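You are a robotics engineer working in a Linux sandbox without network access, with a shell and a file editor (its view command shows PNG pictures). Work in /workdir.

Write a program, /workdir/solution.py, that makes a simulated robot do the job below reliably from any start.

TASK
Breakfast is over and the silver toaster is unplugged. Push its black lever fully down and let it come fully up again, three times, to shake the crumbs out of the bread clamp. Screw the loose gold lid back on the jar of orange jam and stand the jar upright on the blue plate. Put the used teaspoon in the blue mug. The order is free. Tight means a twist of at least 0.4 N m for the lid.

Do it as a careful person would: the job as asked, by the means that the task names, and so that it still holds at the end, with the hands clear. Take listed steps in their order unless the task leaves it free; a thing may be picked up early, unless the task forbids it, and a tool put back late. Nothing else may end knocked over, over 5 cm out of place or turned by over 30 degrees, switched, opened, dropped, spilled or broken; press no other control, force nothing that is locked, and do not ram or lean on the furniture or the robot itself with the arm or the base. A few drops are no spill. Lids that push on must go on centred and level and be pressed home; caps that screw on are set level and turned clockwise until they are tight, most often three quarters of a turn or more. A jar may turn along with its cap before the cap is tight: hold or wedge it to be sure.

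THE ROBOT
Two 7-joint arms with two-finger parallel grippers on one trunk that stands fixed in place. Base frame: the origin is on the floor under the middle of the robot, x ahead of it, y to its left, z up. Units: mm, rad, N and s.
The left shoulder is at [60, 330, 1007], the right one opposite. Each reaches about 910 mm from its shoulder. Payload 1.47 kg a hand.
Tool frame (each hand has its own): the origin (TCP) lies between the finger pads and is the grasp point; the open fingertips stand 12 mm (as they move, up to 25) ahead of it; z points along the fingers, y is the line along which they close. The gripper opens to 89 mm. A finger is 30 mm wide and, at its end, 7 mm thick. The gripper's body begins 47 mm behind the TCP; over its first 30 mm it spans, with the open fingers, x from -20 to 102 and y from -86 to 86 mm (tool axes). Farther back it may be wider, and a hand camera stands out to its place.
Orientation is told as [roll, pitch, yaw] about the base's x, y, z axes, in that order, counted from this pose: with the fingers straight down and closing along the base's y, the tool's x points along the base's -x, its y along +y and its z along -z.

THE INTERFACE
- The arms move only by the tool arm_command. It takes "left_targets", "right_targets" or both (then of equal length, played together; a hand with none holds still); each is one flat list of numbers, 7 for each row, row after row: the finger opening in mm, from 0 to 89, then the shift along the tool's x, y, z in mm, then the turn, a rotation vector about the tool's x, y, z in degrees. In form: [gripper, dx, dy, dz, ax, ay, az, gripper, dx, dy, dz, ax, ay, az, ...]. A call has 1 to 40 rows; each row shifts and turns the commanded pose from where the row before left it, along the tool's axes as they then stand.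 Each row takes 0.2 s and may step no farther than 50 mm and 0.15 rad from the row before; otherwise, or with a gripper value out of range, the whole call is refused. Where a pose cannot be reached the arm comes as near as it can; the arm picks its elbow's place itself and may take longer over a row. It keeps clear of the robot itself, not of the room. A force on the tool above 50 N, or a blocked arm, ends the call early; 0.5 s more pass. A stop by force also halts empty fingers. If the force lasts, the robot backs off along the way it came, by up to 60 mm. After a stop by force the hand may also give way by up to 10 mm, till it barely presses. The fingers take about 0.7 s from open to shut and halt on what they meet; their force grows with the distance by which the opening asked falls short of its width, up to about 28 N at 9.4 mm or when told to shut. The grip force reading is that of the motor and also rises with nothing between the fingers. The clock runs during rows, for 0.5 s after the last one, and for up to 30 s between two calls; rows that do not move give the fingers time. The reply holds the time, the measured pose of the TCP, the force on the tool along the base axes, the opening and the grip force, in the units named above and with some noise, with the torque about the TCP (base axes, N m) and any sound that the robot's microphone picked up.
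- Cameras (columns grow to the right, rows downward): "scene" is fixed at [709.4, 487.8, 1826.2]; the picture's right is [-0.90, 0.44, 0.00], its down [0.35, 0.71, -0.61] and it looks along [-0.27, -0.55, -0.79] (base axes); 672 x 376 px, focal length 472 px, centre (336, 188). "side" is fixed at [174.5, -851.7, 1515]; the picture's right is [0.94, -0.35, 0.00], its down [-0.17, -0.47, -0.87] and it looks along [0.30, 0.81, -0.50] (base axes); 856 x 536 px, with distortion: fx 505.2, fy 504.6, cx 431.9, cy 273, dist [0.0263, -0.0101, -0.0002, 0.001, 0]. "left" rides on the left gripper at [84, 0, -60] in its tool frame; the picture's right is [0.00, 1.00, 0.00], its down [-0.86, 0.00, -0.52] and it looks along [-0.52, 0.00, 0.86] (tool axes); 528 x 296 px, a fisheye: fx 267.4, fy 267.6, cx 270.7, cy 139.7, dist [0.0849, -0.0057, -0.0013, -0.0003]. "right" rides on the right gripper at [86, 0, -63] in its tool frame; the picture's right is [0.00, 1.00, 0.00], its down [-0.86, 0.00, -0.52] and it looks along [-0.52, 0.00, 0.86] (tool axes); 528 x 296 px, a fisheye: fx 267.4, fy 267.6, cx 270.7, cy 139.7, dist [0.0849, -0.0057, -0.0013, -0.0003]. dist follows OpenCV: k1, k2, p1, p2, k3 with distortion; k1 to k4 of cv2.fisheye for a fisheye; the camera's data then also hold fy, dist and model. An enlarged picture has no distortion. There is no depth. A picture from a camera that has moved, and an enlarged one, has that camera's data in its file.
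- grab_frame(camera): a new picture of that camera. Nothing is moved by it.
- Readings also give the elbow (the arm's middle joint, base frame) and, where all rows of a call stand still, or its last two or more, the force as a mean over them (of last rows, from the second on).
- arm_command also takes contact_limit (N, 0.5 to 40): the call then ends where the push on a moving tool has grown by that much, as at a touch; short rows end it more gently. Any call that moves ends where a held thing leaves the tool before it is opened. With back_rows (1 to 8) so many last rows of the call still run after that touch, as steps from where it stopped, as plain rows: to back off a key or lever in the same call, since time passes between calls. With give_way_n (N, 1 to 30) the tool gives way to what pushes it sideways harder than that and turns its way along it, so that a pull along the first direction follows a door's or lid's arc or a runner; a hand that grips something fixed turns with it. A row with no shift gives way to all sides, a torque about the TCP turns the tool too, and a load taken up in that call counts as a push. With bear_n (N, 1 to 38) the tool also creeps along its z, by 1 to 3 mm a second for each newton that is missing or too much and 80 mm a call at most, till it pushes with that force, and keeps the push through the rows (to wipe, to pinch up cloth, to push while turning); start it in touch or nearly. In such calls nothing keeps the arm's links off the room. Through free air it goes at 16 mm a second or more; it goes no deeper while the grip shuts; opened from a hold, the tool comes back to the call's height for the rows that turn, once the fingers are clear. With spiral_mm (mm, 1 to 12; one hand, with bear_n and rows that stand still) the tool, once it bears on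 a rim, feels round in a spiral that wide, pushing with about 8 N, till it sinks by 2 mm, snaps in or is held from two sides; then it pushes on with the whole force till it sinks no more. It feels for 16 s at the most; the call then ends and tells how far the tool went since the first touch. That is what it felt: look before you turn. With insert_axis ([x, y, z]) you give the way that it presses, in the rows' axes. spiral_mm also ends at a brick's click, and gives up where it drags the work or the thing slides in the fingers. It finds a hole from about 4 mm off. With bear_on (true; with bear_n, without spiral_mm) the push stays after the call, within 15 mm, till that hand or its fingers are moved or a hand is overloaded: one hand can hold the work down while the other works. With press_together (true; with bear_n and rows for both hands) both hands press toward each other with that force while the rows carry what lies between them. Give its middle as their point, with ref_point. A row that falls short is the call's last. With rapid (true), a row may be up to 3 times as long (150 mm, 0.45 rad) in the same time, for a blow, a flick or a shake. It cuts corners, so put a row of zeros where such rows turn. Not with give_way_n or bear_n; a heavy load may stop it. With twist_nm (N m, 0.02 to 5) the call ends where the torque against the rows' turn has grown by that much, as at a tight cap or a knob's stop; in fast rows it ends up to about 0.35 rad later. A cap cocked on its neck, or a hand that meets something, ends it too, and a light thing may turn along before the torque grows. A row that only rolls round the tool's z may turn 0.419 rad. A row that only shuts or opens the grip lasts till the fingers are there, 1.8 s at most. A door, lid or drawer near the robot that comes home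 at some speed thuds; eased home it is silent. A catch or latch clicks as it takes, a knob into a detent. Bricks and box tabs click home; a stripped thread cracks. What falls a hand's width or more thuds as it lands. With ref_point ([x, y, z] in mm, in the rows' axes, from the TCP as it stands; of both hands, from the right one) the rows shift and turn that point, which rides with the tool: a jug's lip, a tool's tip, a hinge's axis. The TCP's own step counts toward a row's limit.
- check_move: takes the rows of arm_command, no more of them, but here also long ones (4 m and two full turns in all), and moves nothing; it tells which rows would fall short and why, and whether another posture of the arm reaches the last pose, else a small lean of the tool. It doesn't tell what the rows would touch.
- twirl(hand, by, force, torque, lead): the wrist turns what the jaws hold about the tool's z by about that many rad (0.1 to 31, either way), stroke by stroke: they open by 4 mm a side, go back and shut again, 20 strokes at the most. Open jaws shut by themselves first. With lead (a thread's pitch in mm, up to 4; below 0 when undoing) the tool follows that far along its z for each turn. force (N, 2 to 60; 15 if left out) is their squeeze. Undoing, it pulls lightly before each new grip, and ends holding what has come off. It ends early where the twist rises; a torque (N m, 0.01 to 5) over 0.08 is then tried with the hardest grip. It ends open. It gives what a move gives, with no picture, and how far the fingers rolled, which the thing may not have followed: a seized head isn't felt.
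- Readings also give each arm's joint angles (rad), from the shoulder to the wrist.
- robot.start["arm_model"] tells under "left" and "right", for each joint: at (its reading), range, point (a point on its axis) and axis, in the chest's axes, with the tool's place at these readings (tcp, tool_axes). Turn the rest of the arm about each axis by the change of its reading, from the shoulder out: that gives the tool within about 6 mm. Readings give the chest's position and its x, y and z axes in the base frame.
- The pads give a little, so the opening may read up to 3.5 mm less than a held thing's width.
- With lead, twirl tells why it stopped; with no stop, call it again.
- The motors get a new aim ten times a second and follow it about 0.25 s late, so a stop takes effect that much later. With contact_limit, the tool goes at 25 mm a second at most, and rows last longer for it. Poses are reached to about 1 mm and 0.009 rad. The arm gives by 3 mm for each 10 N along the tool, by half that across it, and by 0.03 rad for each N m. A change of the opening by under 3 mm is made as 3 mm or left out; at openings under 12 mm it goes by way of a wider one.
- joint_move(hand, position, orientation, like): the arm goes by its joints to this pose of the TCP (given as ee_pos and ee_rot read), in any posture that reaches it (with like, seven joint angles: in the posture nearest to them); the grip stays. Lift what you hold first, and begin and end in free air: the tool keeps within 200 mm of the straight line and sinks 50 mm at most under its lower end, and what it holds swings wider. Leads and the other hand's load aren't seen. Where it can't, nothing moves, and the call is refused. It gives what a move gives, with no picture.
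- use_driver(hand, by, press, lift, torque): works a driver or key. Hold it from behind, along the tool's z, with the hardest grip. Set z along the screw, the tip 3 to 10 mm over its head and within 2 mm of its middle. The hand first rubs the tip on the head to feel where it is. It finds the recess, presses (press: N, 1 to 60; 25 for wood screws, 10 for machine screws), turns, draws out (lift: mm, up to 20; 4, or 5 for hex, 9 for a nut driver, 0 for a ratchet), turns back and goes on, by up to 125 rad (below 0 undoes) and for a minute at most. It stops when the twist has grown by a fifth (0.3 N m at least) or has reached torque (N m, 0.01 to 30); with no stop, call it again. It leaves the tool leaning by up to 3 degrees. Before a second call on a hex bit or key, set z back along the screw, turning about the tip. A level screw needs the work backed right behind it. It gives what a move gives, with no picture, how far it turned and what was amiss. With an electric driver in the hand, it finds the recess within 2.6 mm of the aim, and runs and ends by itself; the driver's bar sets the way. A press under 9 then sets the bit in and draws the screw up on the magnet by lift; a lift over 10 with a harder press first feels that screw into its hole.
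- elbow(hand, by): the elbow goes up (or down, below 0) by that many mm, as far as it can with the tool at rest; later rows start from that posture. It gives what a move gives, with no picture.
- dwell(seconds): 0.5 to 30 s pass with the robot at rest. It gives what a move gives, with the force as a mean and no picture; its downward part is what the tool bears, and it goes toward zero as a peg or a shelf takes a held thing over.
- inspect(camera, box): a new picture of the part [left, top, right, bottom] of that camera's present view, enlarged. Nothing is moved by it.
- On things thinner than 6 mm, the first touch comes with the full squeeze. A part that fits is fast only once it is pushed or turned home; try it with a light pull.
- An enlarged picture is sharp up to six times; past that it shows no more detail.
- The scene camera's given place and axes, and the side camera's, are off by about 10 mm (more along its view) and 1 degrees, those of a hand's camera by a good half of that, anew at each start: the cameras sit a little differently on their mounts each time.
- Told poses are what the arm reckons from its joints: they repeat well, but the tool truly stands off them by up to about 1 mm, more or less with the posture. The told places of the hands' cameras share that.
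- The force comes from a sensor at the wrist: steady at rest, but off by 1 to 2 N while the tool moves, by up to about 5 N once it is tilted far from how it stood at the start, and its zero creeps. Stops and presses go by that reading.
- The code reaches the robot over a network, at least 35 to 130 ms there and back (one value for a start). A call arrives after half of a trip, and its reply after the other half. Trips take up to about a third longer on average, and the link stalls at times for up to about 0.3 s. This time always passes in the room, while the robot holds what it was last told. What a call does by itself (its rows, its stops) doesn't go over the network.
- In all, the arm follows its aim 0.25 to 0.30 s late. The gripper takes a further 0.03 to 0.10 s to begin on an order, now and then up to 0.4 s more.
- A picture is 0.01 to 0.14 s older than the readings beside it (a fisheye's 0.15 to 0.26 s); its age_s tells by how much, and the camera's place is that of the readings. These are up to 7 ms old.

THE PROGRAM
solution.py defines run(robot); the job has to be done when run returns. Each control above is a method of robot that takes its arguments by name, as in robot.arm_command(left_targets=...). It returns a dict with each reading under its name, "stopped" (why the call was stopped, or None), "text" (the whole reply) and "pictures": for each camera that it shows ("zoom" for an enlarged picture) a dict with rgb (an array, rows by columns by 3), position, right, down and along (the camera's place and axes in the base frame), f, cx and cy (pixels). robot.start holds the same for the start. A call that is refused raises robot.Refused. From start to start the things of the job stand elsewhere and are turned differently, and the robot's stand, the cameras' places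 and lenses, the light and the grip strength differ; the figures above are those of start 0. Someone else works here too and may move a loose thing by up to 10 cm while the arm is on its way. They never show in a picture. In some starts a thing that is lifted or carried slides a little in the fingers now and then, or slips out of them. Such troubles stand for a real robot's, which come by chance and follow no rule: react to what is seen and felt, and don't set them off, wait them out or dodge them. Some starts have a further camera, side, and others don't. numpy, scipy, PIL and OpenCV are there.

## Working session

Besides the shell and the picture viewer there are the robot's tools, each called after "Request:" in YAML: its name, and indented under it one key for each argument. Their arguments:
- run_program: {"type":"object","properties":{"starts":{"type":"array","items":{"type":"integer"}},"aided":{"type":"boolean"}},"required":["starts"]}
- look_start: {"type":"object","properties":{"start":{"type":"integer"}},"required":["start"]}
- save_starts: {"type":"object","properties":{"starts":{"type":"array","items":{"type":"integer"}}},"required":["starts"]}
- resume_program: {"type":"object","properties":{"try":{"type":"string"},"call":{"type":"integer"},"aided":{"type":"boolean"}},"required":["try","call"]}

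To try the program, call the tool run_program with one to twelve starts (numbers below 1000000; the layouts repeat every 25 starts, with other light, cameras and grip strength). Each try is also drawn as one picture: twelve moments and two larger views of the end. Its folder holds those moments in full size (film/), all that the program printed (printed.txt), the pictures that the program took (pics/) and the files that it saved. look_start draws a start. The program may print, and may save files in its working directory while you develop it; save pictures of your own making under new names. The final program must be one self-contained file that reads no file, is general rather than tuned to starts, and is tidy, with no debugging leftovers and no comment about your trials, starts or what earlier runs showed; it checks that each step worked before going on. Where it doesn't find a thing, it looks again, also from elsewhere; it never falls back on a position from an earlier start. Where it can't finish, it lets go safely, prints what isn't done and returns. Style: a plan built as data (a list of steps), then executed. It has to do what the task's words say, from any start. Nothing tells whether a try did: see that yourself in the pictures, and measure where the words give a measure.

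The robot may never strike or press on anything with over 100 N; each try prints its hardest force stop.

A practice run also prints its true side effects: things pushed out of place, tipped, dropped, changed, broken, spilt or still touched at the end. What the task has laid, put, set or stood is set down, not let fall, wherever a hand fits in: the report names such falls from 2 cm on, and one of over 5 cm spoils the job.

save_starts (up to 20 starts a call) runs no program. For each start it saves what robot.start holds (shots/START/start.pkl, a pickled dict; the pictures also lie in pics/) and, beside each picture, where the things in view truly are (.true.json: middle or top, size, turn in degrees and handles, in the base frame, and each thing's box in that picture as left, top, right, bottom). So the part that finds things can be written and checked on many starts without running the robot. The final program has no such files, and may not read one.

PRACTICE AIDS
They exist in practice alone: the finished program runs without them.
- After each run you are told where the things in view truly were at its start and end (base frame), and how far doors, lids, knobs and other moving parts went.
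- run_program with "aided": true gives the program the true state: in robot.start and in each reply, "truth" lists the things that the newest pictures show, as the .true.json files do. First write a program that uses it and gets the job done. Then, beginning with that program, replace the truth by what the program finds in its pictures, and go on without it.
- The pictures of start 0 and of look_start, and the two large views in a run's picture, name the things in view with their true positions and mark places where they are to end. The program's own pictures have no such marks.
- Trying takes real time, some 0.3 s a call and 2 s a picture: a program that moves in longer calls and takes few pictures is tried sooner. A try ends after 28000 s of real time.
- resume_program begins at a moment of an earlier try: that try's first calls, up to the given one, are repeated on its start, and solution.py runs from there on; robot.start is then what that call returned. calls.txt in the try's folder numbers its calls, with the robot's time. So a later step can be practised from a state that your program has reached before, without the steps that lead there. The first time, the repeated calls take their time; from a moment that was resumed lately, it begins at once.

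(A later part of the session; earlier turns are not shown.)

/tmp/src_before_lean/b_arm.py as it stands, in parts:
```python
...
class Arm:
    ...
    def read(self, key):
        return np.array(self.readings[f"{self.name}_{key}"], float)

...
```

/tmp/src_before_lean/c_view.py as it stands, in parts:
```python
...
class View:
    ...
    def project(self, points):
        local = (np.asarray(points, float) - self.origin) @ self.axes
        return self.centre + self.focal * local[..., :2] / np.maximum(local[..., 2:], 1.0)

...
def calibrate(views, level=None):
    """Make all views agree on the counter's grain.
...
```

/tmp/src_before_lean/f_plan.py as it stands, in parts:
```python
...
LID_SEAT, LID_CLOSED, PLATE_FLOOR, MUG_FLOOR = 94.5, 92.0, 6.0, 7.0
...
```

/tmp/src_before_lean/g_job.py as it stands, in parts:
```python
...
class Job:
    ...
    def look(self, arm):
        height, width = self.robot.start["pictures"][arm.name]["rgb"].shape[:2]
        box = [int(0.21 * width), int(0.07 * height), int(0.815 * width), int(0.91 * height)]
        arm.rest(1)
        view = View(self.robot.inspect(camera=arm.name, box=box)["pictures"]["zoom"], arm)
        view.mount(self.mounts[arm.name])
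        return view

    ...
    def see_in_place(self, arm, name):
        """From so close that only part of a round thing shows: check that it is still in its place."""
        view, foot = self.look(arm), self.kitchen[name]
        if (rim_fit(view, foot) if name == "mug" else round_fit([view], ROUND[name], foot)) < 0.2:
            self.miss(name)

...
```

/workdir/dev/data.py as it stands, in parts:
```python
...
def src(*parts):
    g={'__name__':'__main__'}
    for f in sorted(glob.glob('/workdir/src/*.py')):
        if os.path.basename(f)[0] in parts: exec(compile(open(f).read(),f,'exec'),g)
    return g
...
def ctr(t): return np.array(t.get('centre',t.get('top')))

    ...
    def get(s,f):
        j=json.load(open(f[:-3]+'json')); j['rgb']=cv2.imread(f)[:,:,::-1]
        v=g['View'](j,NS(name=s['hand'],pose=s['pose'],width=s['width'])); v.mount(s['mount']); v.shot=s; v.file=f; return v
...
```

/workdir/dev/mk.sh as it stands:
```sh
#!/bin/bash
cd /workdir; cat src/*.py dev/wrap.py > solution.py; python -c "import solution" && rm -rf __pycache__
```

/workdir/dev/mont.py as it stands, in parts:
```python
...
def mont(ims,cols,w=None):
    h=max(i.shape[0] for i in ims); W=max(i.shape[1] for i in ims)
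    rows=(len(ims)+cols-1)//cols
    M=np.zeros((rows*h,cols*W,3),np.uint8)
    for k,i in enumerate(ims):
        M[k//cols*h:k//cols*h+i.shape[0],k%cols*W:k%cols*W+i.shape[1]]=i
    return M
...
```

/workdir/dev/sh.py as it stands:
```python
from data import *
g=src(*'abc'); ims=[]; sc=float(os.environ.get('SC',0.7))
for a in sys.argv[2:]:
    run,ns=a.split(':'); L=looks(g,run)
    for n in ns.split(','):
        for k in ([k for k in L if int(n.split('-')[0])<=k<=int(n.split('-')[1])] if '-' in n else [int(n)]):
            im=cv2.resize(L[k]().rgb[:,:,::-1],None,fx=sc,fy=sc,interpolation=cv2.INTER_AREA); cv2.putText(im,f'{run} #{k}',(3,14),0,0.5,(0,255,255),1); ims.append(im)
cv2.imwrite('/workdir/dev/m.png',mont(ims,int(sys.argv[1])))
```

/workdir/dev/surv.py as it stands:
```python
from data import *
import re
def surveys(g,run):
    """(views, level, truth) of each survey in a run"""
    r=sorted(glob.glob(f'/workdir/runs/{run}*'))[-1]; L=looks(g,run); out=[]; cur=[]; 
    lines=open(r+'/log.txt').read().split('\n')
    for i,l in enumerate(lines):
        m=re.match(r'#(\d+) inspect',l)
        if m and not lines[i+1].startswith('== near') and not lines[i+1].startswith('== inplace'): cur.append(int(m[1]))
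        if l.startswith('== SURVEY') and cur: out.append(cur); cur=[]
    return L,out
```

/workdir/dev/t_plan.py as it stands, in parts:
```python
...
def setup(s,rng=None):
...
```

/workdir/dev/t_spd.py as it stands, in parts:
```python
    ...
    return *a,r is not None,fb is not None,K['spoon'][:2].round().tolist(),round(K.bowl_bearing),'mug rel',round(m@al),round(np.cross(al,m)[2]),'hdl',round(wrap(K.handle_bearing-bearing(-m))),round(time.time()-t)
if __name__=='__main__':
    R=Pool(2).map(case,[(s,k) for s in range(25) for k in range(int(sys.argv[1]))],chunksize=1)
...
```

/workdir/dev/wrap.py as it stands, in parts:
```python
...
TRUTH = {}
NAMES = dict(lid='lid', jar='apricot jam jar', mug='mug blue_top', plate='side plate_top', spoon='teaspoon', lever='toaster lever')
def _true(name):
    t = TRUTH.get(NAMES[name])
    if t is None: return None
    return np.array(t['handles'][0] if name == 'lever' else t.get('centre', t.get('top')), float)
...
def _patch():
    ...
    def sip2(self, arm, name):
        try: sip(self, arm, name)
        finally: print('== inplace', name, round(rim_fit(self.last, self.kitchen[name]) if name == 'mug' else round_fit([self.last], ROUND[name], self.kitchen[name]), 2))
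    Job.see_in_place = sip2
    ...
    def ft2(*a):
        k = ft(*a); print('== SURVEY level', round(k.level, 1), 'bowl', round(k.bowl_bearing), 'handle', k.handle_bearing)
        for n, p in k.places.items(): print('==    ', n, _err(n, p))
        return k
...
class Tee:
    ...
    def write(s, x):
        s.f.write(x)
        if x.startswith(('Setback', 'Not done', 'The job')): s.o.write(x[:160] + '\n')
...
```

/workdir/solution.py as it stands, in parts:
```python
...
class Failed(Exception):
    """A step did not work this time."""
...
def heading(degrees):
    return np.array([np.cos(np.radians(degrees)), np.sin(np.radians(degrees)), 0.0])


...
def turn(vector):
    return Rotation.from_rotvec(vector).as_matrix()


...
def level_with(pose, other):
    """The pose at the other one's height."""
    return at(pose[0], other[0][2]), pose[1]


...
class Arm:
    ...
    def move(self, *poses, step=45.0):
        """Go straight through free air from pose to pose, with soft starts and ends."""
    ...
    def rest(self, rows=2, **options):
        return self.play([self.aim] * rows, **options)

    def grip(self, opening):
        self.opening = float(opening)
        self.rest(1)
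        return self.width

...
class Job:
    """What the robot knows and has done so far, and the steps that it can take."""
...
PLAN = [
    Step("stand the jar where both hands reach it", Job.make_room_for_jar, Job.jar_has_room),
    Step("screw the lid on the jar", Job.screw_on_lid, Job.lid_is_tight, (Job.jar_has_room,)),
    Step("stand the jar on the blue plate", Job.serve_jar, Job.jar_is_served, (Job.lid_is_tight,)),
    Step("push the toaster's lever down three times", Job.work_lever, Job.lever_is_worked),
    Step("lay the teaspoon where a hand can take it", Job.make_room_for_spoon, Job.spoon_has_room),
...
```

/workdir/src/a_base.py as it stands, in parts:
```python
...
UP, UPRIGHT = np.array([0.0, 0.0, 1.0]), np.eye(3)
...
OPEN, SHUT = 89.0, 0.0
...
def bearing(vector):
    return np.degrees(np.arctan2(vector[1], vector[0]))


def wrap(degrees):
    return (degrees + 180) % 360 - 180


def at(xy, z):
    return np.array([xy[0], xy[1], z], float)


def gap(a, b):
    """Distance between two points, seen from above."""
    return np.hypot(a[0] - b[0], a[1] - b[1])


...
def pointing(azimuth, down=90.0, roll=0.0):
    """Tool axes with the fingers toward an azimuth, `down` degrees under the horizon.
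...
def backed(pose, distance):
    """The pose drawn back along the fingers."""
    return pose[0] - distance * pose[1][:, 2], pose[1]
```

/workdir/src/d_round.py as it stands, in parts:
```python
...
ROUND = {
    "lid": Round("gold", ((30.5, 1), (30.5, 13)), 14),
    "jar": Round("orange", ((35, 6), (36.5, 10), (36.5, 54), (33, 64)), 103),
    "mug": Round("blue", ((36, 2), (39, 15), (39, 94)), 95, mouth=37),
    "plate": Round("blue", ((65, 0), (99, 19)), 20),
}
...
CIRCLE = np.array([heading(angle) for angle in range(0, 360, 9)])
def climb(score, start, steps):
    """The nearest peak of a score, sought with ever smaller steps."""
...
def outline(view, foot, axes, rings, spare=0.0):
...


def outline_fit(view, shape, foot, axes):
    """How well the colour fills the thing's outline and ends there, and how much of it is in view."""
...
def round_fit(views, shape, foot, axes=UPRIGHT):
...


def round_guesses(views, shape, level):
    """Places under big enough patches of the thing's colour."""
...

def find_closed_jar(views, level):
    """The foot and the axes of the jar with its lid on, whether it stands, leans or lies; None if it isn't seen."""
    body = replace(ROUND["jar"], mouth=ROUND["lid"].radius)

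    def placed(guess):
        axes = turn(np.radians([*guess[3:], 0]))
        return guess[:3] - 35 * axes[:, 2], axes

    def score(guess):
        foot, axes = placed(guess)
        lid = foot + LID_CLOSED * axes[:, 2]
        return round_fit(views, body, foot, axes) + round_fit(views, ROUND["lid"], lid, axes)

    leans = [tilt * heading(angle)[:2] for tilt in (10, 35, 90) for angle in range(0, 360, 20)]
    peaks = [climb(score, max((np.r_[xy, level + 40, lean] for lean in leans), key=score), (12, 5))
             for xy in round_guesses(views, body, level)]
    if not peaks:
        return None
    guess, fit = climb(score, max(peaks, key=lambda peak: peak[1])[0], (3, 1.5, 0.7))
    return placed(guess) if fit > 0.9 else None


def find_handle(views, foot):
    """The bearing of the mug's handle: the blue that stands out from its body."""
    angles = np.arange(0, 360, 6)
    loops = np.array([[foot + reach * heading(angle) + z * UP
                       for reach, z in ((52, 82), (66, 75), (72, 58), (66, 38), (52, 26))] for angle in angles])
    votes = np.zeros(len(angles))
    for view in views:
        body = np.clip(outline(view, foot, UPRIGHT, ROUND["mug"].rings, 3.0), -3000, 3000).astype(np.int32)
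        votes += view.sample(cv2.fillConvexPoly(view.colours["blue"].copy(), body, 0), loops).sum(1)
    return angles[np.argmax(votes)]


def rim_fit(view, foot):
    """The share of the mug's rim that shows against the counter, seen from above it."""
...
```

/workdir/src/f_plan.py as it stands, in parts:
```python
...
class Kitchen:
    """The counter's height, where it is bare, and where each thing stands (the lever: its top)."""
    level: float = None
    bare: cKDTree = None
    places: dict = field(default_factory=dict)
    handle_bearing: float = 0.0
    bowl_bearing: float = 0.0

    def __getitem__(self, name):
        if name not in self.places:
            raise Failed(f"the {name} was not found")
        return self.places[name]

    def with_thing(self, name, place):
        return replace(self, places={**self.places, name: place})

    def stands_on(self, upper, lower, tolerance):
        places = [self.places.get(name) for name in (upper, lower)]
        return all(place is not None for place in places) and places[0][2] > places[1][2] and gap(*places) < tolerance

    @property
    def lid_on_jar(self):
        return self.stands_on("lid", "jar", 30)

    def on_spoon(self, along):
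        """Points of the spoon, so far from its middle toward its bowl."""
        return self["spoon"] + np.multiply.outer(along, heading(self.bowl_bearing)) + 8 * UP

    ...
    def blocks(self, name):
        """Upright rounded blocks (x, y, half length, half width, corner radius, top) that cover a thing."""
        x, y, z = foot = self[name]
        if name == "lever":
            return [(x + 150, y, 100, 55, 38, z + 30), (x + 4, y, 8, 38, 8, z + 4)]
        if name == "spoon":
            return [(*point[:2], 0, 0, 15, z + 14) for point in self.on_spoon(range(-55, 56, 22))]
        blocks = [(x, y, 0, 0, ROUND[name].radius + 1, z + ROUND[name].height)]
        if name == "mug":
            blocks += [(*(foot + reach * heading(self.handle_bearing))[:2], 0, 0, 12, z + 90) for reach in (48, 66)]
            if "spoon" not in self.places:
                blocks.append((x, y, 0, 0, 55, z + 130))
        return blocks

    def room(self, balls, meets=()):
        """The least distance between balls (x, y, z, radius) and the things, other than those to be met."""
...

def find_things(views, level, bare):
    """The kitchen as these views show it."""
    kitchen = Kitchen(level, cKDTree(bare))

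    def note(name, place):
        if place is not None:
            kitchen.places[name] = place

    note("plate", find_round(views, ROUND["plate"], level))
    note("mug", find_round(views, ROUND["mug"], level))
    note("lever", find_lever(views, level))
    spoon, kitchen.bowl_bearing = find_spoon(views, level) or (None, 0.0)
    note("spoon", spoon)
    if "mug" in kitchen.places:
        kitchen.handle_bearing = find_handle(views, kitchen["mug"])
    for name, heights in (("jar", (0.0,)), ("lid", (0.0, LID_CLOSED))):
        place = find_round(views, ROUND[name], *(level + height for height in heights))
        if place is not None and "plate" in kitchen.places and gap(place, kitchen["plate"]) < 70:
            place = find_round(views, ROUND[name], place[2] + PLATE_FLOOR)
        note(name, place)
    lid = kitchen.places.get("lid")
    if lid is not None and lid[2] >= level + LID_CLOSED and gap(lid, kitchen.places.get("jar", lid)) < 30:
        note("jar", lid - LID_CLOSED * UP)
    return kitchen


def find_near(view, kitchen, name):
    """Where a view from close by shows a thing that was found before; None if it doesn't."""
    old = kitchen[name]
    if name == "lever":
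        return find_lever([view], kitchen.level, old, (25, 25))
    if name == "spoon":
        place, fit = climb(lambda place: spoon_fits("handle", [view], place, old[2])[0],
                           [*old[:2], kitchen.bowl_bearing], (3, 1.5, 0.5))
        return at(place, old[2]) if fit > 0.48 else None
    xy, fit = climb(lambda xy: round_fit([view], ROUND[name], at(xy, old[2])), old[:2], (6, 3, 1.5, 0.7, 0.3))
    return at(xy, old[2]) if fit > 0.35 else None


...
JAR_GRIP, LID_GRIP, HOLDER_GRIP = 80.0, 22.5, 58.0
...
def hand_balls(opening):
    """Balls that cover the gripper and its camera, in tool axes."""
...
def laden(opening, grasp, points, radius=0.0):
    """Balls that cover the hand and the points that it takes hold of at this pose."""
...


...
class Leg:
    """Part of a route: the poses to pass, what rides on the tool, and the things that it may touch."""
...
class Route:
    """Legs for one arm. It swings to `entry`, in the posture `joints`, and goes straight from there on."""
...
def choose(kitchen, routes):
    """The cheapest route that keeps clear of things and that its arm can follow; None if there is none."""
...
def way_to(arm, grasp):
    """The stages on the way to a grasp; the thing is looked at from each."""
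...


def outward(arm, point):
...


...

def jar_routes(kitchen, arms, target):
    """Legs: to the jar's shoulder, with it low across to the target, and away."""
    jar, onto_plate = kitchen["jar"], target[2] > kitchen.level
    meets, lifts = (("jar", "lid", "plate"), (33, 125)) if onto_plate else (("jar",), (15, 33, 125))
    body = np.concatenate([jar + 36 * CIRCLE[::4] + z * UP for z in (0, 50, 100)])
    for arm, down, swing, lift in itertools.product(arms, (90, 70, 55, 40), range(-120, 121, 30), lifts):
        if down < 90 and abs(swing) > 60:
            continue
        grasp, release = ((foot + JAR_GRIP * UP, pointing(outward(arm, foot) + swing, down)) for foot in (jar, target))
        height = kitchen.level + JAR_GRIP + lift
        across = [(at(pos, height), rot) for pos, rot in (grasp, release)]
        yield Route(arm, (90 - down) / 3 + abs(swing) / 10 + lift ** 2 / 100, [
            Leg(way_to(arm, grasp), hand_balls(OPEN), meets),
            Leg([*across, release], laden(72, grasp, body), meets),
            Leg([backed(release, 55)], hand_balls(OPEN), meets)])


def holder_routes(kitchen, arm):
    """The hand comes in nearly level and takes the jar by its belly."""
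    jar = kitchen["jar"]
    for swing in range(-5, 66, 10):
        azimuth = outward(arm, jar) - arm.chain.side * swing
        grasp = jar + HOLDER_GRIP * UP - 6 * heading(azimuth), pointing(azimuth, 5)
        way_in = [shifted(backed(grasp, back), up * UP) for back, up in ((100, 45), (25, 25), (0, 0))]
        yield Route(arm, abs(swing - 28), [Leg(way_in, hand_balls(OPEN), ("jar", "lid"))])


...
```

```bash
cd /workdir; python - <<'EOF'
def sub(path, old, new):
    s = open(path).read()
    assert s.count(old) == 1, (path, old, s.count(old))
    open(path, 'w').write(s.replace(old, new))
f = 'src/f_plan.py'
sub(f, '''    bowl_bearing: float = 0.0
''', '''    bowl_bearing: float = 0.0
    jar_lean: np.ndarray = None
''')
sub(f, '''    def stands_on(self, upper, lower, tolerance):
        places = [self.places.get(name) for name in (upper, lower)]
        return all(place is not None for place in places) and places[0][2] > places[1][2] and gap(*places) < tolerance

    @property
    def lid_on_jar(self):
        return self.stands_on("lid", "jar", 30)
''', '''    def leans(self, name):
        return name in ("jar", "lid") and self.jar_lean is not None

    def axes(self, name):
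        return self.jar_lean if self.leans(name) else UPRIGHT

    def stands_on(self, upper, lower, tolerance):
        if upper not in self.places or lower not in self.places or self.leans(upper):
            return False
        return self[upper][2] > self[lower][2] and gap(self[upper], self[lower]) < tolerance

    @property
    def lid_on_jar(self):
        return self.leans("lid") or self.stands_on("lid", "jar", 30)
''')
sub(f, '''        blocks = [(x, y, 0, 0, ROUND[name].radius + 1, z + ROUND[name].height)]
''', '''        if self.leans(name):
            axis = self["jar"] + np.outer((20, 55, 90), self.jar_lean[:, 2])
            return [(*point[:2], 0, 0, 38, point[2] + 36) for point in axis]
        blocks = [(x, y, 0, 0, ROUND[name].radius + 1, z + ROUND[name].height)]
''')
sub(f, '''def find_things(views, level, bare):
    """The kitchen as these views show it."""''', '''def find_things(views, level, bare, jar_closed):
    """The kitchen as these views show it."""''')
sub(f, '''        note("jar", lid - LID_CLOSED * UP)
    return kitchen
''', '''        note("jar", lid - LID_CLOSED * UP)
    foot, axes = jar_closed and find_closed_jar(views, level) or (None, UPRIGHT)
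    if axes[2, 2] < np.cos(np.radians(8)):
        kitchen.jar_lean = axes
        kitchen.places.update(jar=foot, lid=foot + LID_CLOSED * axes[:, 2])
    return kitchen
''')
sub(f, '''    xy, fit = climb(lambda xy: round_fit([view], ROUND[name], at(xy, old[2])), old[:2], (6, 3, 1.5, 0.7, 0.3))
''', '''    xy, fit = climb(lambda xy: round_fit([view], ROUND[name], at(xy, old[2]), kitchen.axes(name)),
                    old[:2], (6, 3, 1.5, 0.7, 0.3))
''')
s = open(f).read()
a, b = s.index('def jar_routes'), s.index('def holder_routes')
s = s[:a] + '''def jar_holds(kitchen, arm, target):
    """Ways to hold the jar: (cost, tool axes where it is, tool axes with it upright at the target).

    The fingers close across a jar's lean.
    """
    for swing in range(-120, 121, 30):
        there = outward(arm, target) + swing
        if kitchen.leans("jar"):
            azimuths = bearing(kitchen.jar_lean[:, 2]) + np.array([0, 180])
            holds = itertools.product(azimuths, (90, 70, 55, 40, 25), (0, 180))
        else:
            holds = itertools.product([outward(arm, kitchen["jar"]) + swing], (90, 70, 55, 40), [0])
        for here, down, roll in holds:
            if down == 90 or abs(swing) <= 60:
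                yield ((90 - down) / 3 + abs(swing) / 10,
                       kitchen.axes("jar") @ pointing(here, down, roll), pointing(there, down, roll))


def jar_routes(kitchen, arms, target):
    """Legs: to the jar's shoulder, with it low across to the target, and away."""
    jar, axes, onto_plate = kitchen["jar"], kitchen.axes("jar"), target[2] > kitchen.level
    meets, lifts = (("jar", "lid", "plate"), (33, 125)) if onto_plate else (("jar",), (15, 33, 125))
    body = jar + np.concatenate([36 * CIRCLE[::4] + z * UP for z in (0, 50, 100)]) @ axes.T
    for arm, lift in itertools.product(arms, lifts):
        for cost, here, there in jar_holds(kitchen, arm, target):
            grasp, release = (jar + JAR_GRIP * axes[:, 2], here), (target + JAR_GRIP * UP, there)
            across = [(at(pos, kitchen.level + JAR_GRIP + lift), rot) for pos, rot in (grasp, release)]
            yield Route(arm, cost + lift ** 2 / 100, [
                Leg(way_to(arm, grasp), hand_balls(OPEN), meets),
                Leg([*across, release], laden(72, grasp, body), meets),
                Leg([backed(release, 55)], hand_balls(OPEN), meets)])


''' + s[b:]
open(f, 'w').write(s)
g = 'src/g_job.py'
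sub(g, 'find_things(views, level, bare)', 'find_things(views, level, bare, self.lid_tightened)')
sub(g, '''        view, foot = self.look(arm), self.kitchen[name]
        if (rim_fit(view, foot) if name == "mug" else round_fit([view], ROUND[name], foot)) < 0.2:''',
'''        view, foot, axes = self.look(arm), self.kitchen[name], self.kitchen.axes(name)
        if (rim_fit(view, foot) if name == "mug" else round_fit([view], ROUND[name], foot, axes)) < 0.2:''')
sub('dev/wrap.py', "round_fit([self.last], ROUND[name], self.kitchen[name]), 2))", "round_fit([self.last], ROUND[name], self.kitchen[name], self.kitchen.axes(name)), 2))")
sub('dev/wrap.py', "'handle', k.handle_bearing)", "'handle', k.handle_bearing, 'lean', None if k.jar_lean is None else k.jar_lean[:, 2].round(2).tolist(), 'true', None if _true('lid') is None or _true('jar') is None else ((_true('lid') - _true('jar')) / 48).round(2).tolist())")
EOF
cat > dev/t_cj.py <<'EOF'
from surv import *
g=src(*'abcdef'); globals().update({k:v for k,v in g.items() if k!='__name__'})
for run in sys.argv[1:]:
    L,SV=surveys(g,run)
    for sv in SV:
        V=[L[n]() for n in sv]; T=V[-1].shot['truth']
        if 'lid' not in T or np.linalg.norm(ctr(T['lid'])-ctr(T['apricot jam jar']))>60: continue
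        m,lev,bare=calibrate(V,914.5); t=time.time(); r=find_closed_jar(V,lev); t=time.time()-t
        ax=ctr(T['lid'])-ctr(T['apricot jam jar']); ax=ax/np.linalg.norm(ax)
        if r is None: print(run,sv[0],'NONE',ax); continue
        f,A=r; lid=f+92*A[:,2]
        print(run,sv[0],'tilt %.1f true %.1f  err %.1f'%(np.degrees(np.arccos(A[2,2])),np.degrees(np.arccos(ax[2])),np.degrees(np.arccos(min(1,A[:,2]@ax)))),'lid err',lid+7*A[:,2]-ctr(T['lid']),'jar err',f+51.5*A[:,2]-ctr(T['apricot jam jar']),
          'fits %.2f %.2f'%(round_fit(V,replace(ROUND['jar'],mouth=30.5),f,A),round_fit(V,ROUND['lid'],lid,A)),'%.1fs'%t,flush=True)
EOF
cd dev; python t_cj.py 032_start103 032_start100 032_start101 032_start102 032_start104 032_start105 022_start63
```

```text
032_start103 116 tilt 3.7 true 0.0  err 3.7 lid err [-1.13 -0.19 -2.33] jar err [ 0.74 -2.59 -0.73] fits 0.61 0.84 1.1s
032_start103 168 tilt 22.2 true 21.3  err 1.0 lid err [ 0.02 -1.61 -2.05] jar err [-0.41 -2.4  -2.02] fits 0.46 0.84 1.1s
032_start103 215 tilt 21.6 true 21.3  err 0.3 lid err [-1.36 -0.8  -3.27] jar err [-1.45 -1.13 -3.45] fits 0.60 0.84 1.0s
032_start103 262 tilt 20.9 true 21.0  err 2.2 lid err [-0.62 -1.91 -3.72] jar err [ 1.27 -1.85 -3.09] fits 0.53 0.82 0.7s
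032_start103 309 tilt 21.1 true 20.8  err 2.5 lid err [-1.42 -0.53 -1.79] jar err [-3.48 -0.14 -1.11] fits 0.53 0.82 1.3s
032_start103 381 tilt 21.8 true 20.8  err 2.6 lid err [-1.67 -0.3  -1.37] jar err [-3.71 -0.45 -0.48] fits 0.53 0.82 1.4s
032_start103 446 tilt 22.9 true 20.8  err 2.1 lid err [-1.35 -0.35 -1.95] jar err [-1.12 -1.75 -0.7 ] fits 0.52 0.82 1.5s
032_start100 117 tilt 2.2 true 0.0  err 2.2 lid err [-1.35 -0.61 -2.35] jar err [-2.47  0.83 -0.81] fits 0.59 0.83 0.7s
032_start100 173 tilt 1.3 true 0.0  err 1.3 lid err [-0.14  1.78 -1.82] jar err [-1.16  1.56 -1.3 ] fits 0.54 0.80 0.7s
032_start100 247 tilt 2.1 true 0.0  err 2.1 lid err [-0.11  1.72 -2.54] jar err [-1.13  0.34 -2.01] fits 0.54 0.80 0.7s
032_start100 312 tilt 1.2 true 0.0  err 1.2 lid err [-0.3   1.61 -2.01] jar err [-0.65  0.65 -1.5 ] fits 0.54 0.80 0.7s
032_start101 170 tilt 1.5 true 0.0  err 1.5 lid err [ 0.43  0.63 -3.72] jar err [ 0.   -0.53 -2.21] fits 0.62 0.85 1.8s
032_start101 226 tilt 2.6 true 0.0  err 2.6 lid err [ 0.75  3.07 -3.26] jar err [-1.04  4.23 -2.72] fits 0.44 0.76 0.6s
032_start101 298 tilt 1.9 true 0.0  err 1.9 lid err [ 0.92  4.77 -4.64] jar err [ 2.52  4.77 -4.11] fits 0.46 0.77 0.5s
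032_start101 353 tilt 2.3 true 0.0  err 2.3 lid err [-1.49  1.51 -1.05] jar err [-0.48 -0.07 -0.51] fits 0.36 0.74 0.8s
032_start101 418 tilt 2.5 true 0.0  err 2.5 lid err [-1.31  1.46 -1.86] jar err [ 0.28  2.79 -1.32] fits 0.38 0.74 0.9s
032_start102 118 tilt 2.0 true 0.0  err 2.0 lid err [ 0.81  0.58 -2.84] jar err [ 0.29 -0.97 -1.31] fits 0.54 0.84 0.9s
032_start102 174 tilt 2.8 true 0.0  err 2.8 lid err [-0.61  0.97 -2.58] jar err [ 0.2   3.12 -2.02] fits 0.41 0.76 0.8s
032_start102 246 tilt 1.1 true 0.0  err 1.1 lid err [-0.72  1.37 -1.81] jar err [ 0.09  1.71 -1.3 ] fits 0.41 0.76 0.9s
032_start102 311 tilt 0.5 true 0.0  err 0.5 lid err [-0.34  1.79 -2.5 ] jar err [-0.1   2.13 -2.  ] fits 0.41 0.77 0.9s
032_start104 122 tilt 2.1 true 0.0  err 2.1 lid err [-0.67 -1.03 -1.54] jar err [-2.14 -0.06 -0.01] fits 0.52 0.81 1.1s
032_start104 178 tilt 6.4 true 0.0  err 6.4 lid err [-0.77  1.53 -4.4 ] jar err [-6.09  1.81 -3.6 ] fits 0.42 0.81 0.9s
032_start104 249 tilt 6.4 true 0.0  err 6.4 lid err [-0.7   1.19 -3.7 ] jar err [-6.02  1.47 -2.9 ] fits 0.43 0.81 1.0s
032_start104 304 tilt 6.9 true 0.0  err 6.9 lid err [-0.4   0.95 -0.96] jar err [-4.47 -3.02 -0.12] fits 0.47 0.81 0.7s
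032_start104 369 tilt 6.4 true 0.0  err 6.4 lid err [-0.53  0.27 -0.2 ] jar err [-4.6  -3.13  0.6 ] fits 0.47 0.81 0.7s
032_start105 169 tilt 4.1 true 0.0  err 4.1 lid err [ 0.37 -1.23 -1.66] jar err [-2.17 -3.44 -0.04] fits 0.59 0.83 1.0s
032_start105 225 tilt 4.2 true 0.0  err 4.2 lid err [-5.53 -5.25  4.23] jar err [-3.43 -2.52  4.86] fits 0.59 0.72 0.6s
032_start105 299 tilt 5.1 true 0.0  err 5.1 lid err [-5.9  -5.58  7.15] jar err [-10.01  -4.76   7.84] fits 0.47 0.75 0.5s
032_start105 364 tilt 4.2 true 0.0  err 4.2 lid err [-7.15 -5.97  6.33] jar err [-4.38 -3.9   6.96] fits 0.59 0.71 0.5s
```

```bash
cd /workdir; python - <<'EOF'
def sub(path, old, new):
    s = open(path).read()
    assert s.count(old) == 1, (path, old, s.count(old))
    open(path, 'w').write(s.replace(old, new))
f = 'src/f_plan.py'
sub(f, 'or lower not in self.places or self.leans(upper):', 'or lower not in self.places or self.axes(upper)[2, 2] < 0.9:')
EOF
cat > dev/force_jar.py <<'EOF'

PLAN[:] = PLAN[2:3]
TRIES = 9
_rng = np.random.default_rng()
_left = list(FORCED)
_init, _set_down = Job.__init__, Job.set_down
def init2(self, robot):
    _init(self, robot); self.lid_tightened = True
def set_down2(self, route, onto=None):
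    if not _left: return _set_down(self, route, onto)
    kind = _left.pop(0); arm, (risen, over, down) = route.arm, route.legs[1].poses
    arm.move(level_with(arm.aim, risen), over, step=12)
    back = bearing(np.array([480, 0, 0]) - over[0]) + _rng.uniform(-35, 35)
    d = _rng.uniform(*kind[:2]); pos = over[0] + d * heading(back); rot = over[1]
    if len(kind) > 2:
        y = rot[:, 1]; rot = max((turn(s * np.radians(kind[2]) * y) @ rot for s in (1, -1)), key=lambda r: -r[2, 2] + _rng.uniform(0, 0.2))
    arm.move((pos, rot), step=12)
    arm.grip(89); arm.rest(5)
    raise Failed(f"FORCED DROP {kind} at d={d:.0f}")
Job.__init__, Job.set_down = init2, set_down2
_survey = Job.survey
def survey2(self):
    _survey(self); k = self.kitchen
    print('Setback-no: lean', None if k.jar_lean is None else k.jar_lean[:, 2].round(2).tolist(), 'true', ((_true('lid') - _true('jar')) / 48).round(2).tolist(), 'jar', _true('jar').round().tolist(), 'd', round(gap(_true('jar'), _true('plate'))))
Job.survey = survey2
EOF
for r in 100 101 102 103 104 105; do echo $r $(grep -B3 -m1 "STEP stand the jar on" -A1 runs/032_start$r/log.txt | tail -1 | cut -c1-60) $(awk '/STEP screw/{f=1} f&&/STEP OK/{g=1} g&&/joi/{print $1; exit}' runs/032_start$r/log.txt); done; sed -n 108,120p runs/032_start100/calls.txt | cut -c1-120
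dev/mk.sh; echo "FORCED = [(85, 110), (60, 130), (170, 190, 48)]" >> solution.py; cat dev/force_jar.py >> solution.py
```

```text
100 #147 272s arm l 1 p[299.5, 430.0, 1279.9] F[0.0, 0.1, 0.0] #105
101 #200 378s arm l 1 p[300.2, 429.7, 1280.2] F[0.1, 0.2, -0.1] #158
102 #148 276s arm r 1 p[299.8, -430.1, 1280.4] F[0.4, 0.1, 0.4] #106
103 #146 288s arm l 1 p[299.7, 429.8, 1280.0] F[0.5, -0.8, 0.2] #104
104 #152 289s arm l 1 p[300.3, 430.0, 1279.8] F[-0.1, 0.0, 0.5] #110
105 #199 373s arm l 1 p[299.6, 430.3, 1279.7] F[-0.4, 0.0, -0.2 #157
108 196.4 s arm_command
109 201.2 s joint_move
110 202.0 s arm_command
111 203.1 s arm_command
112 204.7 s arm_command
113 206.5 s joint_move
114 207.5 s arm_command
115 212.7 s joint_move
116 213.5 s arm_command
117 213.5 s inspect
118 215.7 s joint_move
119 217.4 s arm_command
120 217.5 s inspect
```

Request:
resume_program:
  try: "032_start100"
  call: 114
  aided: true

```text
start 100: the program ran to its end; ended at 404 s after 101 calls; force stops 0; side effects: jam jar tipped; picture: runs/033_start100/film.png
truly, at the start (base frame, mm): toaster lever middle [881.0, 70.0, 1041.0], slid to -0.0 (shut 0.0, open 76.0); apricot jam jar middle [552.0, -107.0, 966.0], turned 132.0 degrees; side plate top [470.0, 205.0, 921.0], turned -168.0 degrees; teaspoon middle [430.0, -412.0, 922.0], turned -80.0 degrees; mug blue top [713.0, -156.0, 922.0], turned 72.0 degrees; side plate middle [470.0, 205.0, 925.0], turned -168.0 degrees; lid middle [500.0, 20.0, 922.0], turned -90.0 degrees
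truly, at the end (base frame, mm): toaster lever middle [881.0, 70.0, 1041.0], slid to -0.0 (shut 0.0, open 76.0); apricot jam jar middle [552.0, 25.0, 951.0], turned -154.0 degrees; side plate top [468.0, 205.0, 921.0], turned -166.0 degrees; teaspoon middle [430.0, -412.0, 922.0], turned -80.0 degrees; mug blue top [713.0, -156.0, 922.0], turned 72.0 degrees; third tripod leg middle [405.0, 585.0, 958.0], turned to 2.7 degrees (shut 0.0, open 52.0); second tripod leg middle [408.0, 572.0, 928.0], turned to 2.2 degrees (shut 0.0, open 52.0); first tripod leg middle [404.0, 615.0, 930.0], turned to 7.7 degrees (shut 0.0, open 52.0)
truly, parts that move: toaster lever slides from 0 (shut) to 76 (open) mm: -0 at the start, -0 to -0 on the way, -0 at the end; third tripod leg turns from 0 (shut) to 52 (open) degrees: 2.7 at the start, 2.7 to 2.7 on the way, 2.7 at the end; second tripod leg turns from 0 (shut) to 52 (open) degrees: 2.2 at the start, 2.2 to 2.2 on the way, 2.2 at the end; first tripod leg turns from 0 (shut) to 52 (open) degrees: 7.7 at the start, 7.7 to 7.7 on the way, 7.7 at the end; kettle lid turns from 0 (shut) to 82 (open) degrees: -0 at the start, -0 to -0 on the way, -0 at the end; kettle switch turns from 0 (shut) to 14 (open) degrees: 0 at the start, 0 to 0 on the way, 0 at the end; toaster browning dial turns from 0 (shut) to 250 (open) degrees: 100 at the start, 100 to 100 on the way, 100 at the end; tripod extension slides from 0 (shut) to 150 (open) mm: 0 at the start, 0 to 0 on the way, 0 at the end
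Setback-no: lean
Setback: FORCED DROP (85, 110) at d=97
Setback-no: lean
Not done: stand the jar on the blue plate
```

```bash
cd /workdir; grep -E "Setback|==" runs/033_start100/log.txt | tail -14 | cut -c1-200; cd dev; python - <<'EOF'
from surv import *
g=src(*'abc'); L,SV=surveys(g,'033_start100'); print(SV)
EOF
python sh.py 4 033_start100:70-101
```

```text
==     jar [550.7, -106.4, 915.0] err [-1.3, 0.6]
==     lid [550.7, -106.4, 1007.0] err [-1.3, 0.6]
Setback-no: lean None true [0.0, 0.0, 1.02] jar [552.0, -107.0, 966.0] d 323
== STEP stand the jar on the blue plate
== near lid [550.7, -106.4, 1007.0] err [-1.3, 0.6]
== near lid [550.7, -106.4, 1007.0] err [-1.3, 0.6]
== inplace lid 0.87
Setback: FORCED DROP (85, 110) at d=97
== SURVEY level 915.0 bowl 280 handle 72 lean None true [0.44, -0.9, 0.0]
==     plate [468.0, 206.2, 915.0] err [0.0, 1.2]
==     mug [711.9, -155.9, 915.0] err [-1.1, 0.1]
==     lever [762.0, 70.0, 1077.0] err [0.0, 0.0]
==     spoon [429.0, -411.2, 915.0] err [-1.0, 0.8]
Setback-no: lean None true [0.44, -0.9, 0.0] jar [552.0, 25.0, 951.0] d 199
[[3, 6, 9, 12, 15, 19, 22, 25, 28, 31], [72, 75, 78, 81, 84, 88, 91, 94, 97, 100]]
```

View /workdir/dev/m.png

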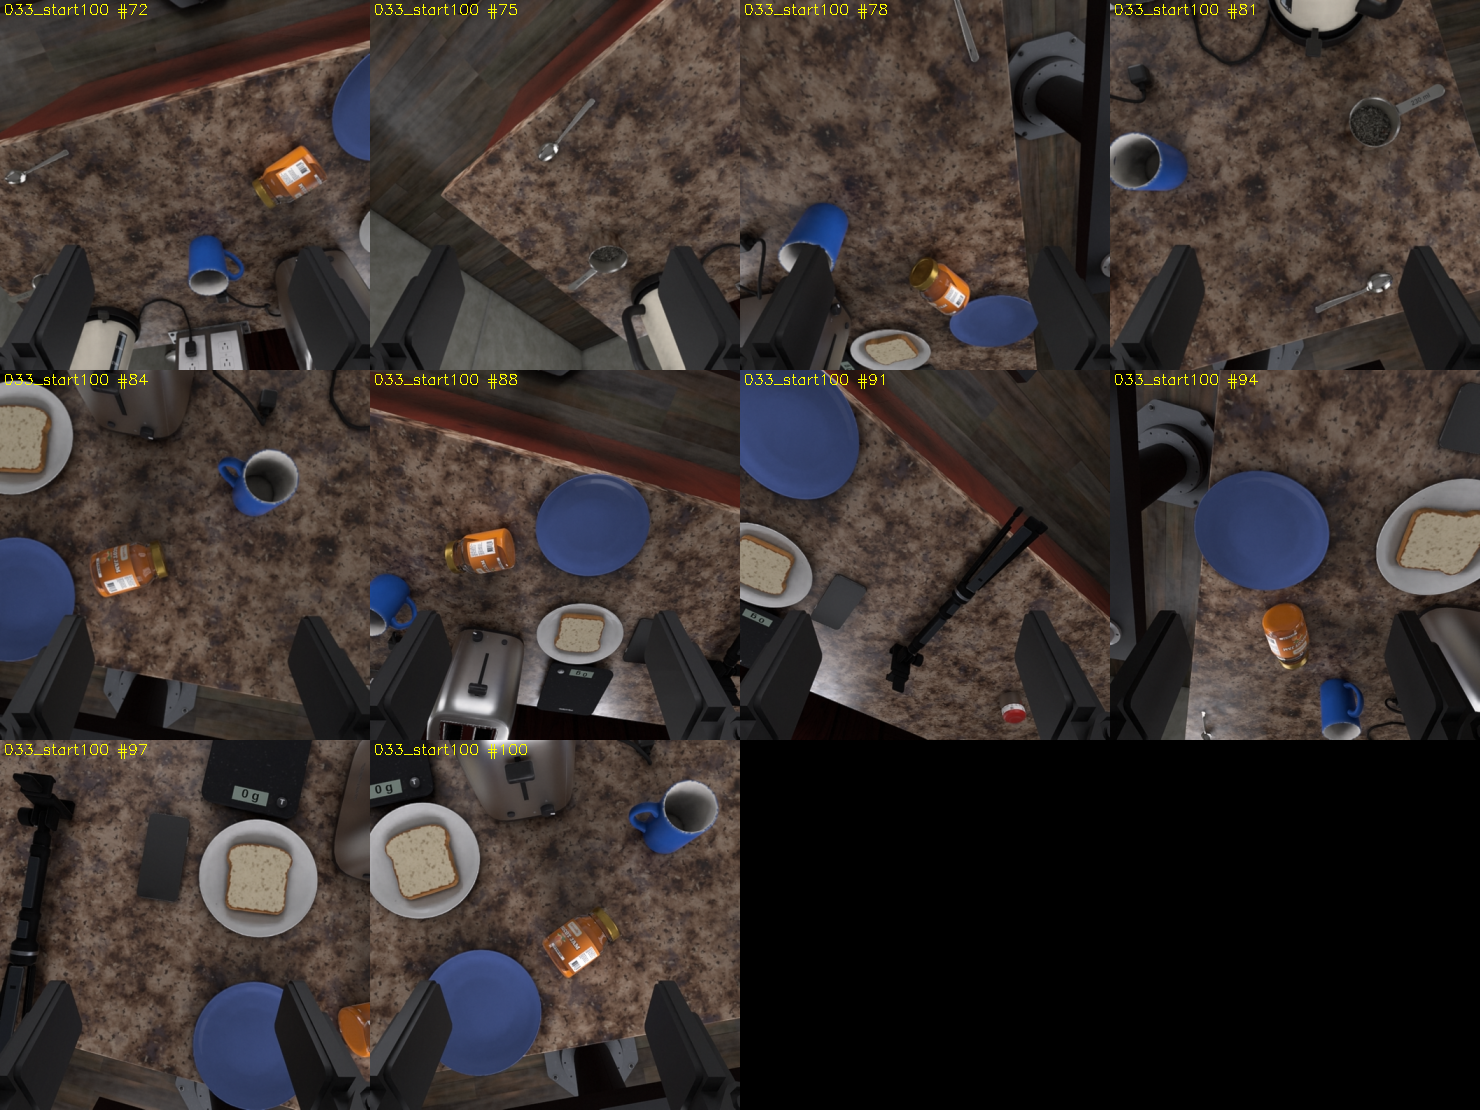

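```bash
cd /workdir/dev; cat > t_cj2.py <<'EOF'
from surv import *
g=src(*'abcdef'); globals().update({k:v for k,v in g.items() if k!='__name__'})
L,SV=surveys(g,'033_start100'); V=[L[n]() for n in SV[-1]]; m,lev,bare=calibrate(V,915.)
ax=np.array([0.44,-0.9,0]); ax/=np.linalg.norm(ax); A=turn(np.cross(UP,ax)*np.pi/2); f=np.array([552,25,951.])-51.5*ax
body=replace(ROUND['jar'],mouth=30.5)
print(round_guesses(V,body,lev))
for v in V: print(np.round(outline_fit(v,body,f,A),2),np.round(outline_fit(v,ROUND['lid'],f+92*ax,A),2))
print(round_fit(V,body,f,A),round_fit(V,ROUND['lid'],f+92*ax,A))
ims=[]
for v in V:
    c=v.project(f+50*ax).astype(int)
    if not(0<c[0]<528 and 0<c[1]<528): continue
    row=[]
    for im in (v.rgb[:,:,::-1].copy(),np.dstack([0*v.clear,255*v.colours['gold'],255*v.colours['orange']]).astype(np.uint8)):
        for o in (outline(v,f,A,body.rings),outline(v,f+92*ax,A,ROUND['lid'].rings)): cv2.polylines(im,[o.round().astype(np.int32)],True,(255,255,0),1)
        im=cv2.copyMakeBorder(im,80,80,80,80,0)[c[1]:c[1]+160,c[0]:c[0]+160]; ims.append(cv2.resize(im,None,fx=1.6,fy=1.6))
cv2.imwrite('m.png',mont(ims,6))
EOF
python t_cj2.py
```

```text
[array([542.54,  26.54]), array([573.92, -17.14]), array([540.5 ,  49.44])]
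[0.35 1.  ] [0.61 1.  ]
[0. 0.] [0. 0.]
[0.3 1. ] [0.66 1.  ]
[0. 0.] [0. 0.]
[0.36 1.  ] [0.73 1.  ]
[0.32 1.  ] [0.33 1.  ]
[0. 0.] [0. 0.]
[0.53 1.  ] [0.08 1.  ]
[0. 0.] [0. 0.]
[0.34 1.  ] [0.57 1.  ]
0.362712156560718 0.49246204060352167
```

View /workdir/dev/m.png

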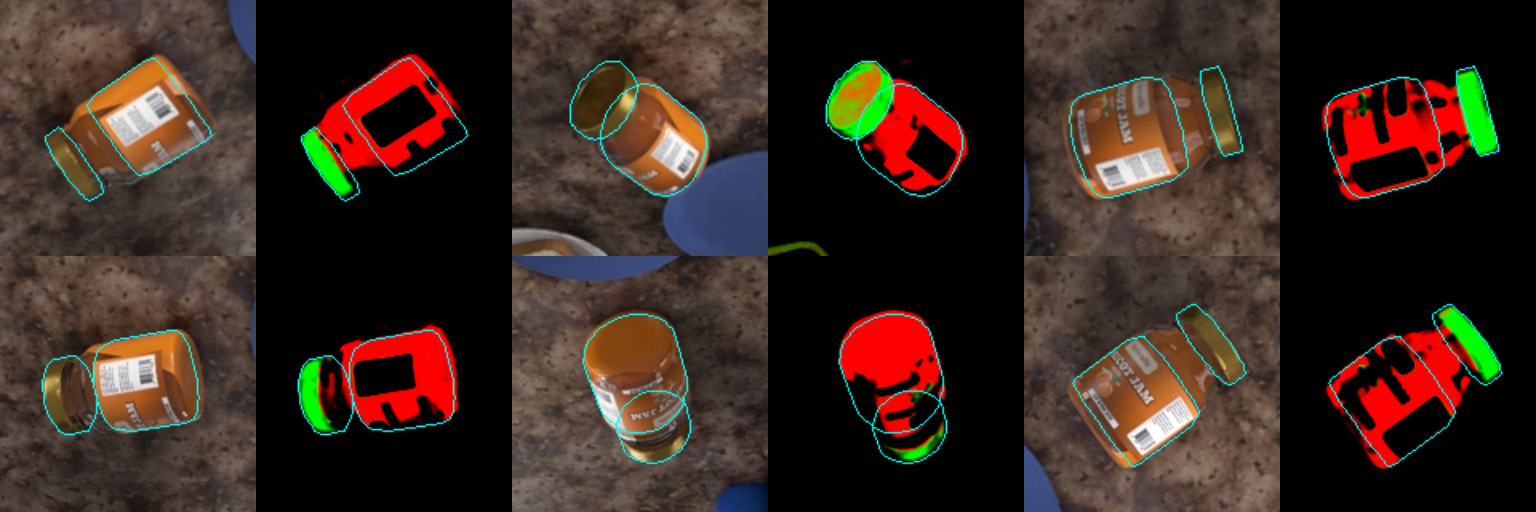

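```bash
cd /workdir; python - <<'EOF'
def sub(path, old, new):
    s = open(path).read()
    assert s.count(old) == 1, (path, old, s.count(old))
    open(path, 'w').write(s.replace(old, new))
d = 'src/d_round.py'
s = open(d).read()
a, b = s.index('def find_closed_jar'), s.index('def find_handle')
s = s[:a] + '''def closed_jar_fit(views, foot, axes):
    body = replace(ROUND["jar"], mouth=ROUND["lid"].radius)
    return round_fit(views, body, foot, axes) + round_fit(views, ROUND["lid"], foot + LID_CLOSED * axes[:, 2], axes)


def find_closed_jar(views, level):
    """The foot and the axes of the jar with its lid on, whether it stands, leans or lies; None if it isn't seen."""
    def placed(guess):
        axes = turn(np.radians([*guess[3:], 0]))
        return guess[:3] - 35 * axes[:, 2], axes

    def score(guess):
        return closed_jar_fit(views, *placed(guess))

    leans = [tilt * heading(angle)[:2] for tilt in (10, 35, 90) for angle in range(0, 360, 20)]
    peaks = [climb(score, max((np.r_[xy, level + 40, lean] for lean in leans), key=score), (12, 5))
             for xy in round_guesses(views, ROUND["jar"], level)]
    if not peaks:
        return None
    guess, fit = climb(score, max(peaks, key=lambda peak: peak[1])[0], (3, 1.5, 0.7))
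    return placed(guess) if fit > 0.6 else None


''' + s[b:]
open(d, 'w').write(s)
f = 'src/f_plan.py'
sub(f, '''    def on_spoon(self, along):''', '''    def fit(self, view, name, place):
        """How well a view from close by shows a round thing at this place."""
        if name == "mug":
            return rim_fit(view, place)
        if self.leans(name):
            return closed_jar_fit([view], self["jar"] + place - self[name], self.jar_lean)
        return round_fit([view], ROUND[name], place)

    def on_spoon(self, along):''')
sub(f, '''    xy, fit = climb(lambda xy: round_fit([view], ROUND[name], at(xy, old[2]), kitchen.axes(name)),
                    old[:2], (6, 3, 1.5, 0.7, 0.3))
''', '''    xy, fit = climb(lambda xy: kitchen.fit(view, name, at(xy, old[2])), old[:2], (6, 3, 1.5, 0.7, 0.3))
''')
g = 'src/g_job.py'
sub(g, '''        view, foot, axes = self.look(arm), self.kitchen[name], self.kitchen.axes(name)
        if (rim_fit(view, foot) if name == "mug" else round_fit([view], ROUND[name], foot, axes)) < 0.2:''',
'''        if self.kitchen.fit(self.look(arm), name, self.kitchen[name]) < 0.2:''')
sub('dev/wrap.py', "round(rim_fit(self.last, self.kitchen[name]) if name == 'mug' else round_fit([self.last], ROUND[name], self.kitchen[name], self.kitchen.axes(name)), 2))", "round(self.kitchen.fit(self.last, name, self.kitchen[name]), 2))")
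EOF
grep -n "self\[name\]" src/f_plan.py
cd dev; cat > t_cj3.py <<'EOF'
from t_plan import *
import t_plan
rng=np.random.default_rng(int(sys.argv[1])); none=0;n=0
for s in range(25):
    K,arms=setup(s); t_plan.K=K
    for k in range(2):
        back=bearing(np.array([480,0,0])-K['plate'])+rng.uniform(-35,35); lying=k==0
        for _ in range(30):
            if lying: beta=back+rng.uniform(-60,60)+180*(rng.random()<0.25); tilt=90; c=K['plate']+rng.uniform(160,230)*heading(back)+36.5*UP
            else: out=rng.random()<0.4; beta=back+180*(not out); tilt=rng.uniform(12,30); c=K['plate']+(125 if out else 65)*heading(back)+58*UP
            A=turn(np.cross(UP,heading(beta))*np.radians(tilt)); f=c-51.5*A[:,2]
            if K.room(np.c_[f+np.outer((20,55,90),A[:,2]),[36]*3]+[0,0,10,0],('jar','lid','plate'))>0: break
        K.jar_lean=A; K.places.update(jar=f,lid=f+92*A[:,2]); t=time.time(); r=choose(K,jar_routes(K,arms,K['plate']+6*UP)); n+=1; none+=r is None
        print(s,c.round(),'beta %.0f tilt %.0f'%(wrap(beta),tilt),t_plan.d(r),'%.0fs'%(time.time()-t),flush=True)
print(none,'of',n)
EOF
python t_cj.py 033_start100; python t_cj3.py 1 | awk '/NONE/||NR%5==0||/ of /'
```

```text
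42:            return closed_jar_fit([view], self["jar"] + place - self[name], self.jar_lean)
59:        x, y, z = foot = self[name]
033_start100 3 tilt 1.8 true 0.0  err 1.8 lid err [-1.57 -0.44 -2.33] jar err [-2.77  0.42 -0.81] fits 0.59 0.82 0.8s
033_start100 72 tilt 87.4 true 90.0  err 2.7 lid err [-1.63 -1.1   3.41] jar err [-1.96 -1.71  1.25] fits 0.36 0.51 1.3s
2 [441. -23. 952.] beta 92 tilt 90 l c18 dn20 rm143 1s
4 [441. 297. 973.] beta 108 tilt 23 l c11 dn67 rm237 1s
7 [541.  99. 952.] beta -43 tilt 90 NONE!!! 0s
8 [556. 127. 952.] beta -19 tilt 90 NONE!!! 0s
9 [442. 295. 973.] beta 109 tilt 29 l c11 dn61 rm240 1s
11 [564. 126. 952.] beta -13 tilt 90 NONE!!! 0s
12 [542. 187. 952.] beta -118 tilt 90 l c21 dn20 rm87 1s
14 [473. 325. 973.] beta 122 tilt 27 l c11 dn63 rm257 1s
17 [469.  11. 952.] beta -83 tilt 90 r c31 dn50 rm45 1s
19 [544.  41. 952.] beta -33 tilt 90 NONE!!! 0s
19 [503. 173. 973.] beta 122 tilt 21 l c11 dn69 rm161 1s
22 [398.  51. 952.] beta 91 tilt 90 l c18 dn20 rm123 1s
23 [587.  41. 952.] beta -41 tilt 90 NONE!!! 0s
24 [491. 119. 973.] beta -75 tilt 19 l c11 dn71 rm109 2s
5 of 50
```

```bash
cd /workdir; python - <<'EOF'
def sub(path, old, new):
    s = open(path).read()
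    assert s.count(old) == 1, (path, old, s.count(old))
    open(path, 'w').write(s.replace(old, new))
f = 'src/f_plan.py'
s = open(f).read()
a, b = s.index('def jar_holds'), s.index('def holder_routes')
s = s[:a] + '''def jar_holds(kitchen, arm, target):
    """Ways to hold the jar: (cost, the hand's pose where it is, the pose with it upright at the target).

    The fingers close across a jar's lean. The flatter they point, the lower they can grip.
    """
    jar, axes = kitchen["jar"], kitchen.axes("jar")
    for swing in range(-120, 121, 30):
        if kitchen.leans("jar"):
            holds = itertools.product(bearing(axes[:, 2]) + np.array([0, 180]), (90, 70, 55, 40, 25, 5), (0, 180))
        else:
            holds = itertools.product([outward(arm, jar) + swing], (90, 70, 55, 40), [0])
        for azimuth, down, roll in holds:
            grip = np.interp(down, (5, 40), (52, JAR_GRIP))
            if down == 90 or abs(swing) <= 60:
                yield ((90 - down) / 3 + abs(swing) / 10,
                       (jar + grip * axes[:, 2], axes @ pointing(azimuth, down, roll)),
                       (target + grip * UP, pointing(outward(arm, target) + swing, down, roll)))


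def jar_routes(kitchen, arms, target):
    """Legs: to the jar, with it low across to the target, and away."""
    onto_plate = target[2] > kitchen.level
    meets, lifts = (("jar", "lid", "plate"), (33, 125)) if onto_plate else (("jar",), (15, 33, 125))
    body = kitchen["jar"] + np.concatenate([36 * CIRCLE[::4] + z * UP for z in (0, 50, 100)]) @ kitchen.axes("jar").T
    for arm, lift in itertools.product(arms, lifts):
        for cost, grasp, release in jar_holds(kitchen, arm, target):
            across = [(at(pos, kitchen.level + JAR_GRIP + lift), rot) for pos, rot in (grasp, release)]
            yield Route(arm, cost + lift ** 2 / 100, [
                Leg(way_to(arm, grasp), hand_balls(OPEN), meets),
                Leg([*across, release], laden(72, grasp, body), meets),
                Leg([backed(release, 55)], hand_balls(OPEN), meets)])


''' + s[b:]
open(f, 'w').write(s)
EOF
cd dev; (python t_cj3.py 1 | awk '/NONE/||/tilt 90/&&NR%3==0||/ of /') & python t_cj3.py 2 | awk '/NONE/||/ of /' > /tmp/o2; wait; cat /tmp/o2
```

```text
1 [481. 271. 952.] beta 84 tilt 90 l c21 dn20 rm251 1s
4 [379. 196. 952.] beta -48 tilt 90 l c31 dn50 rm137 2s
7 [541.  99. 952.] beta -43 tilt 90 l c42 dn85 rm110 0s
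10 [396.  14. 952.] beta -103 tilt 90 r c21 dn20 rm194 2s
13 [415. 237. 952.] beta 54 tilt 90 l c21 dn20 rm260 1s
16 [432. 142. 952.] beta -76 tilt 90 l c21 dn20 rm64 2s
19 [544.  41. 952.] beta -33 tilt 90 l c42 dn85 rm22 0s
22 [398.  51. 952.] beta 91 tilt 90 l c18 dn20 rm123 1s
0 of 50
0 of 50
```

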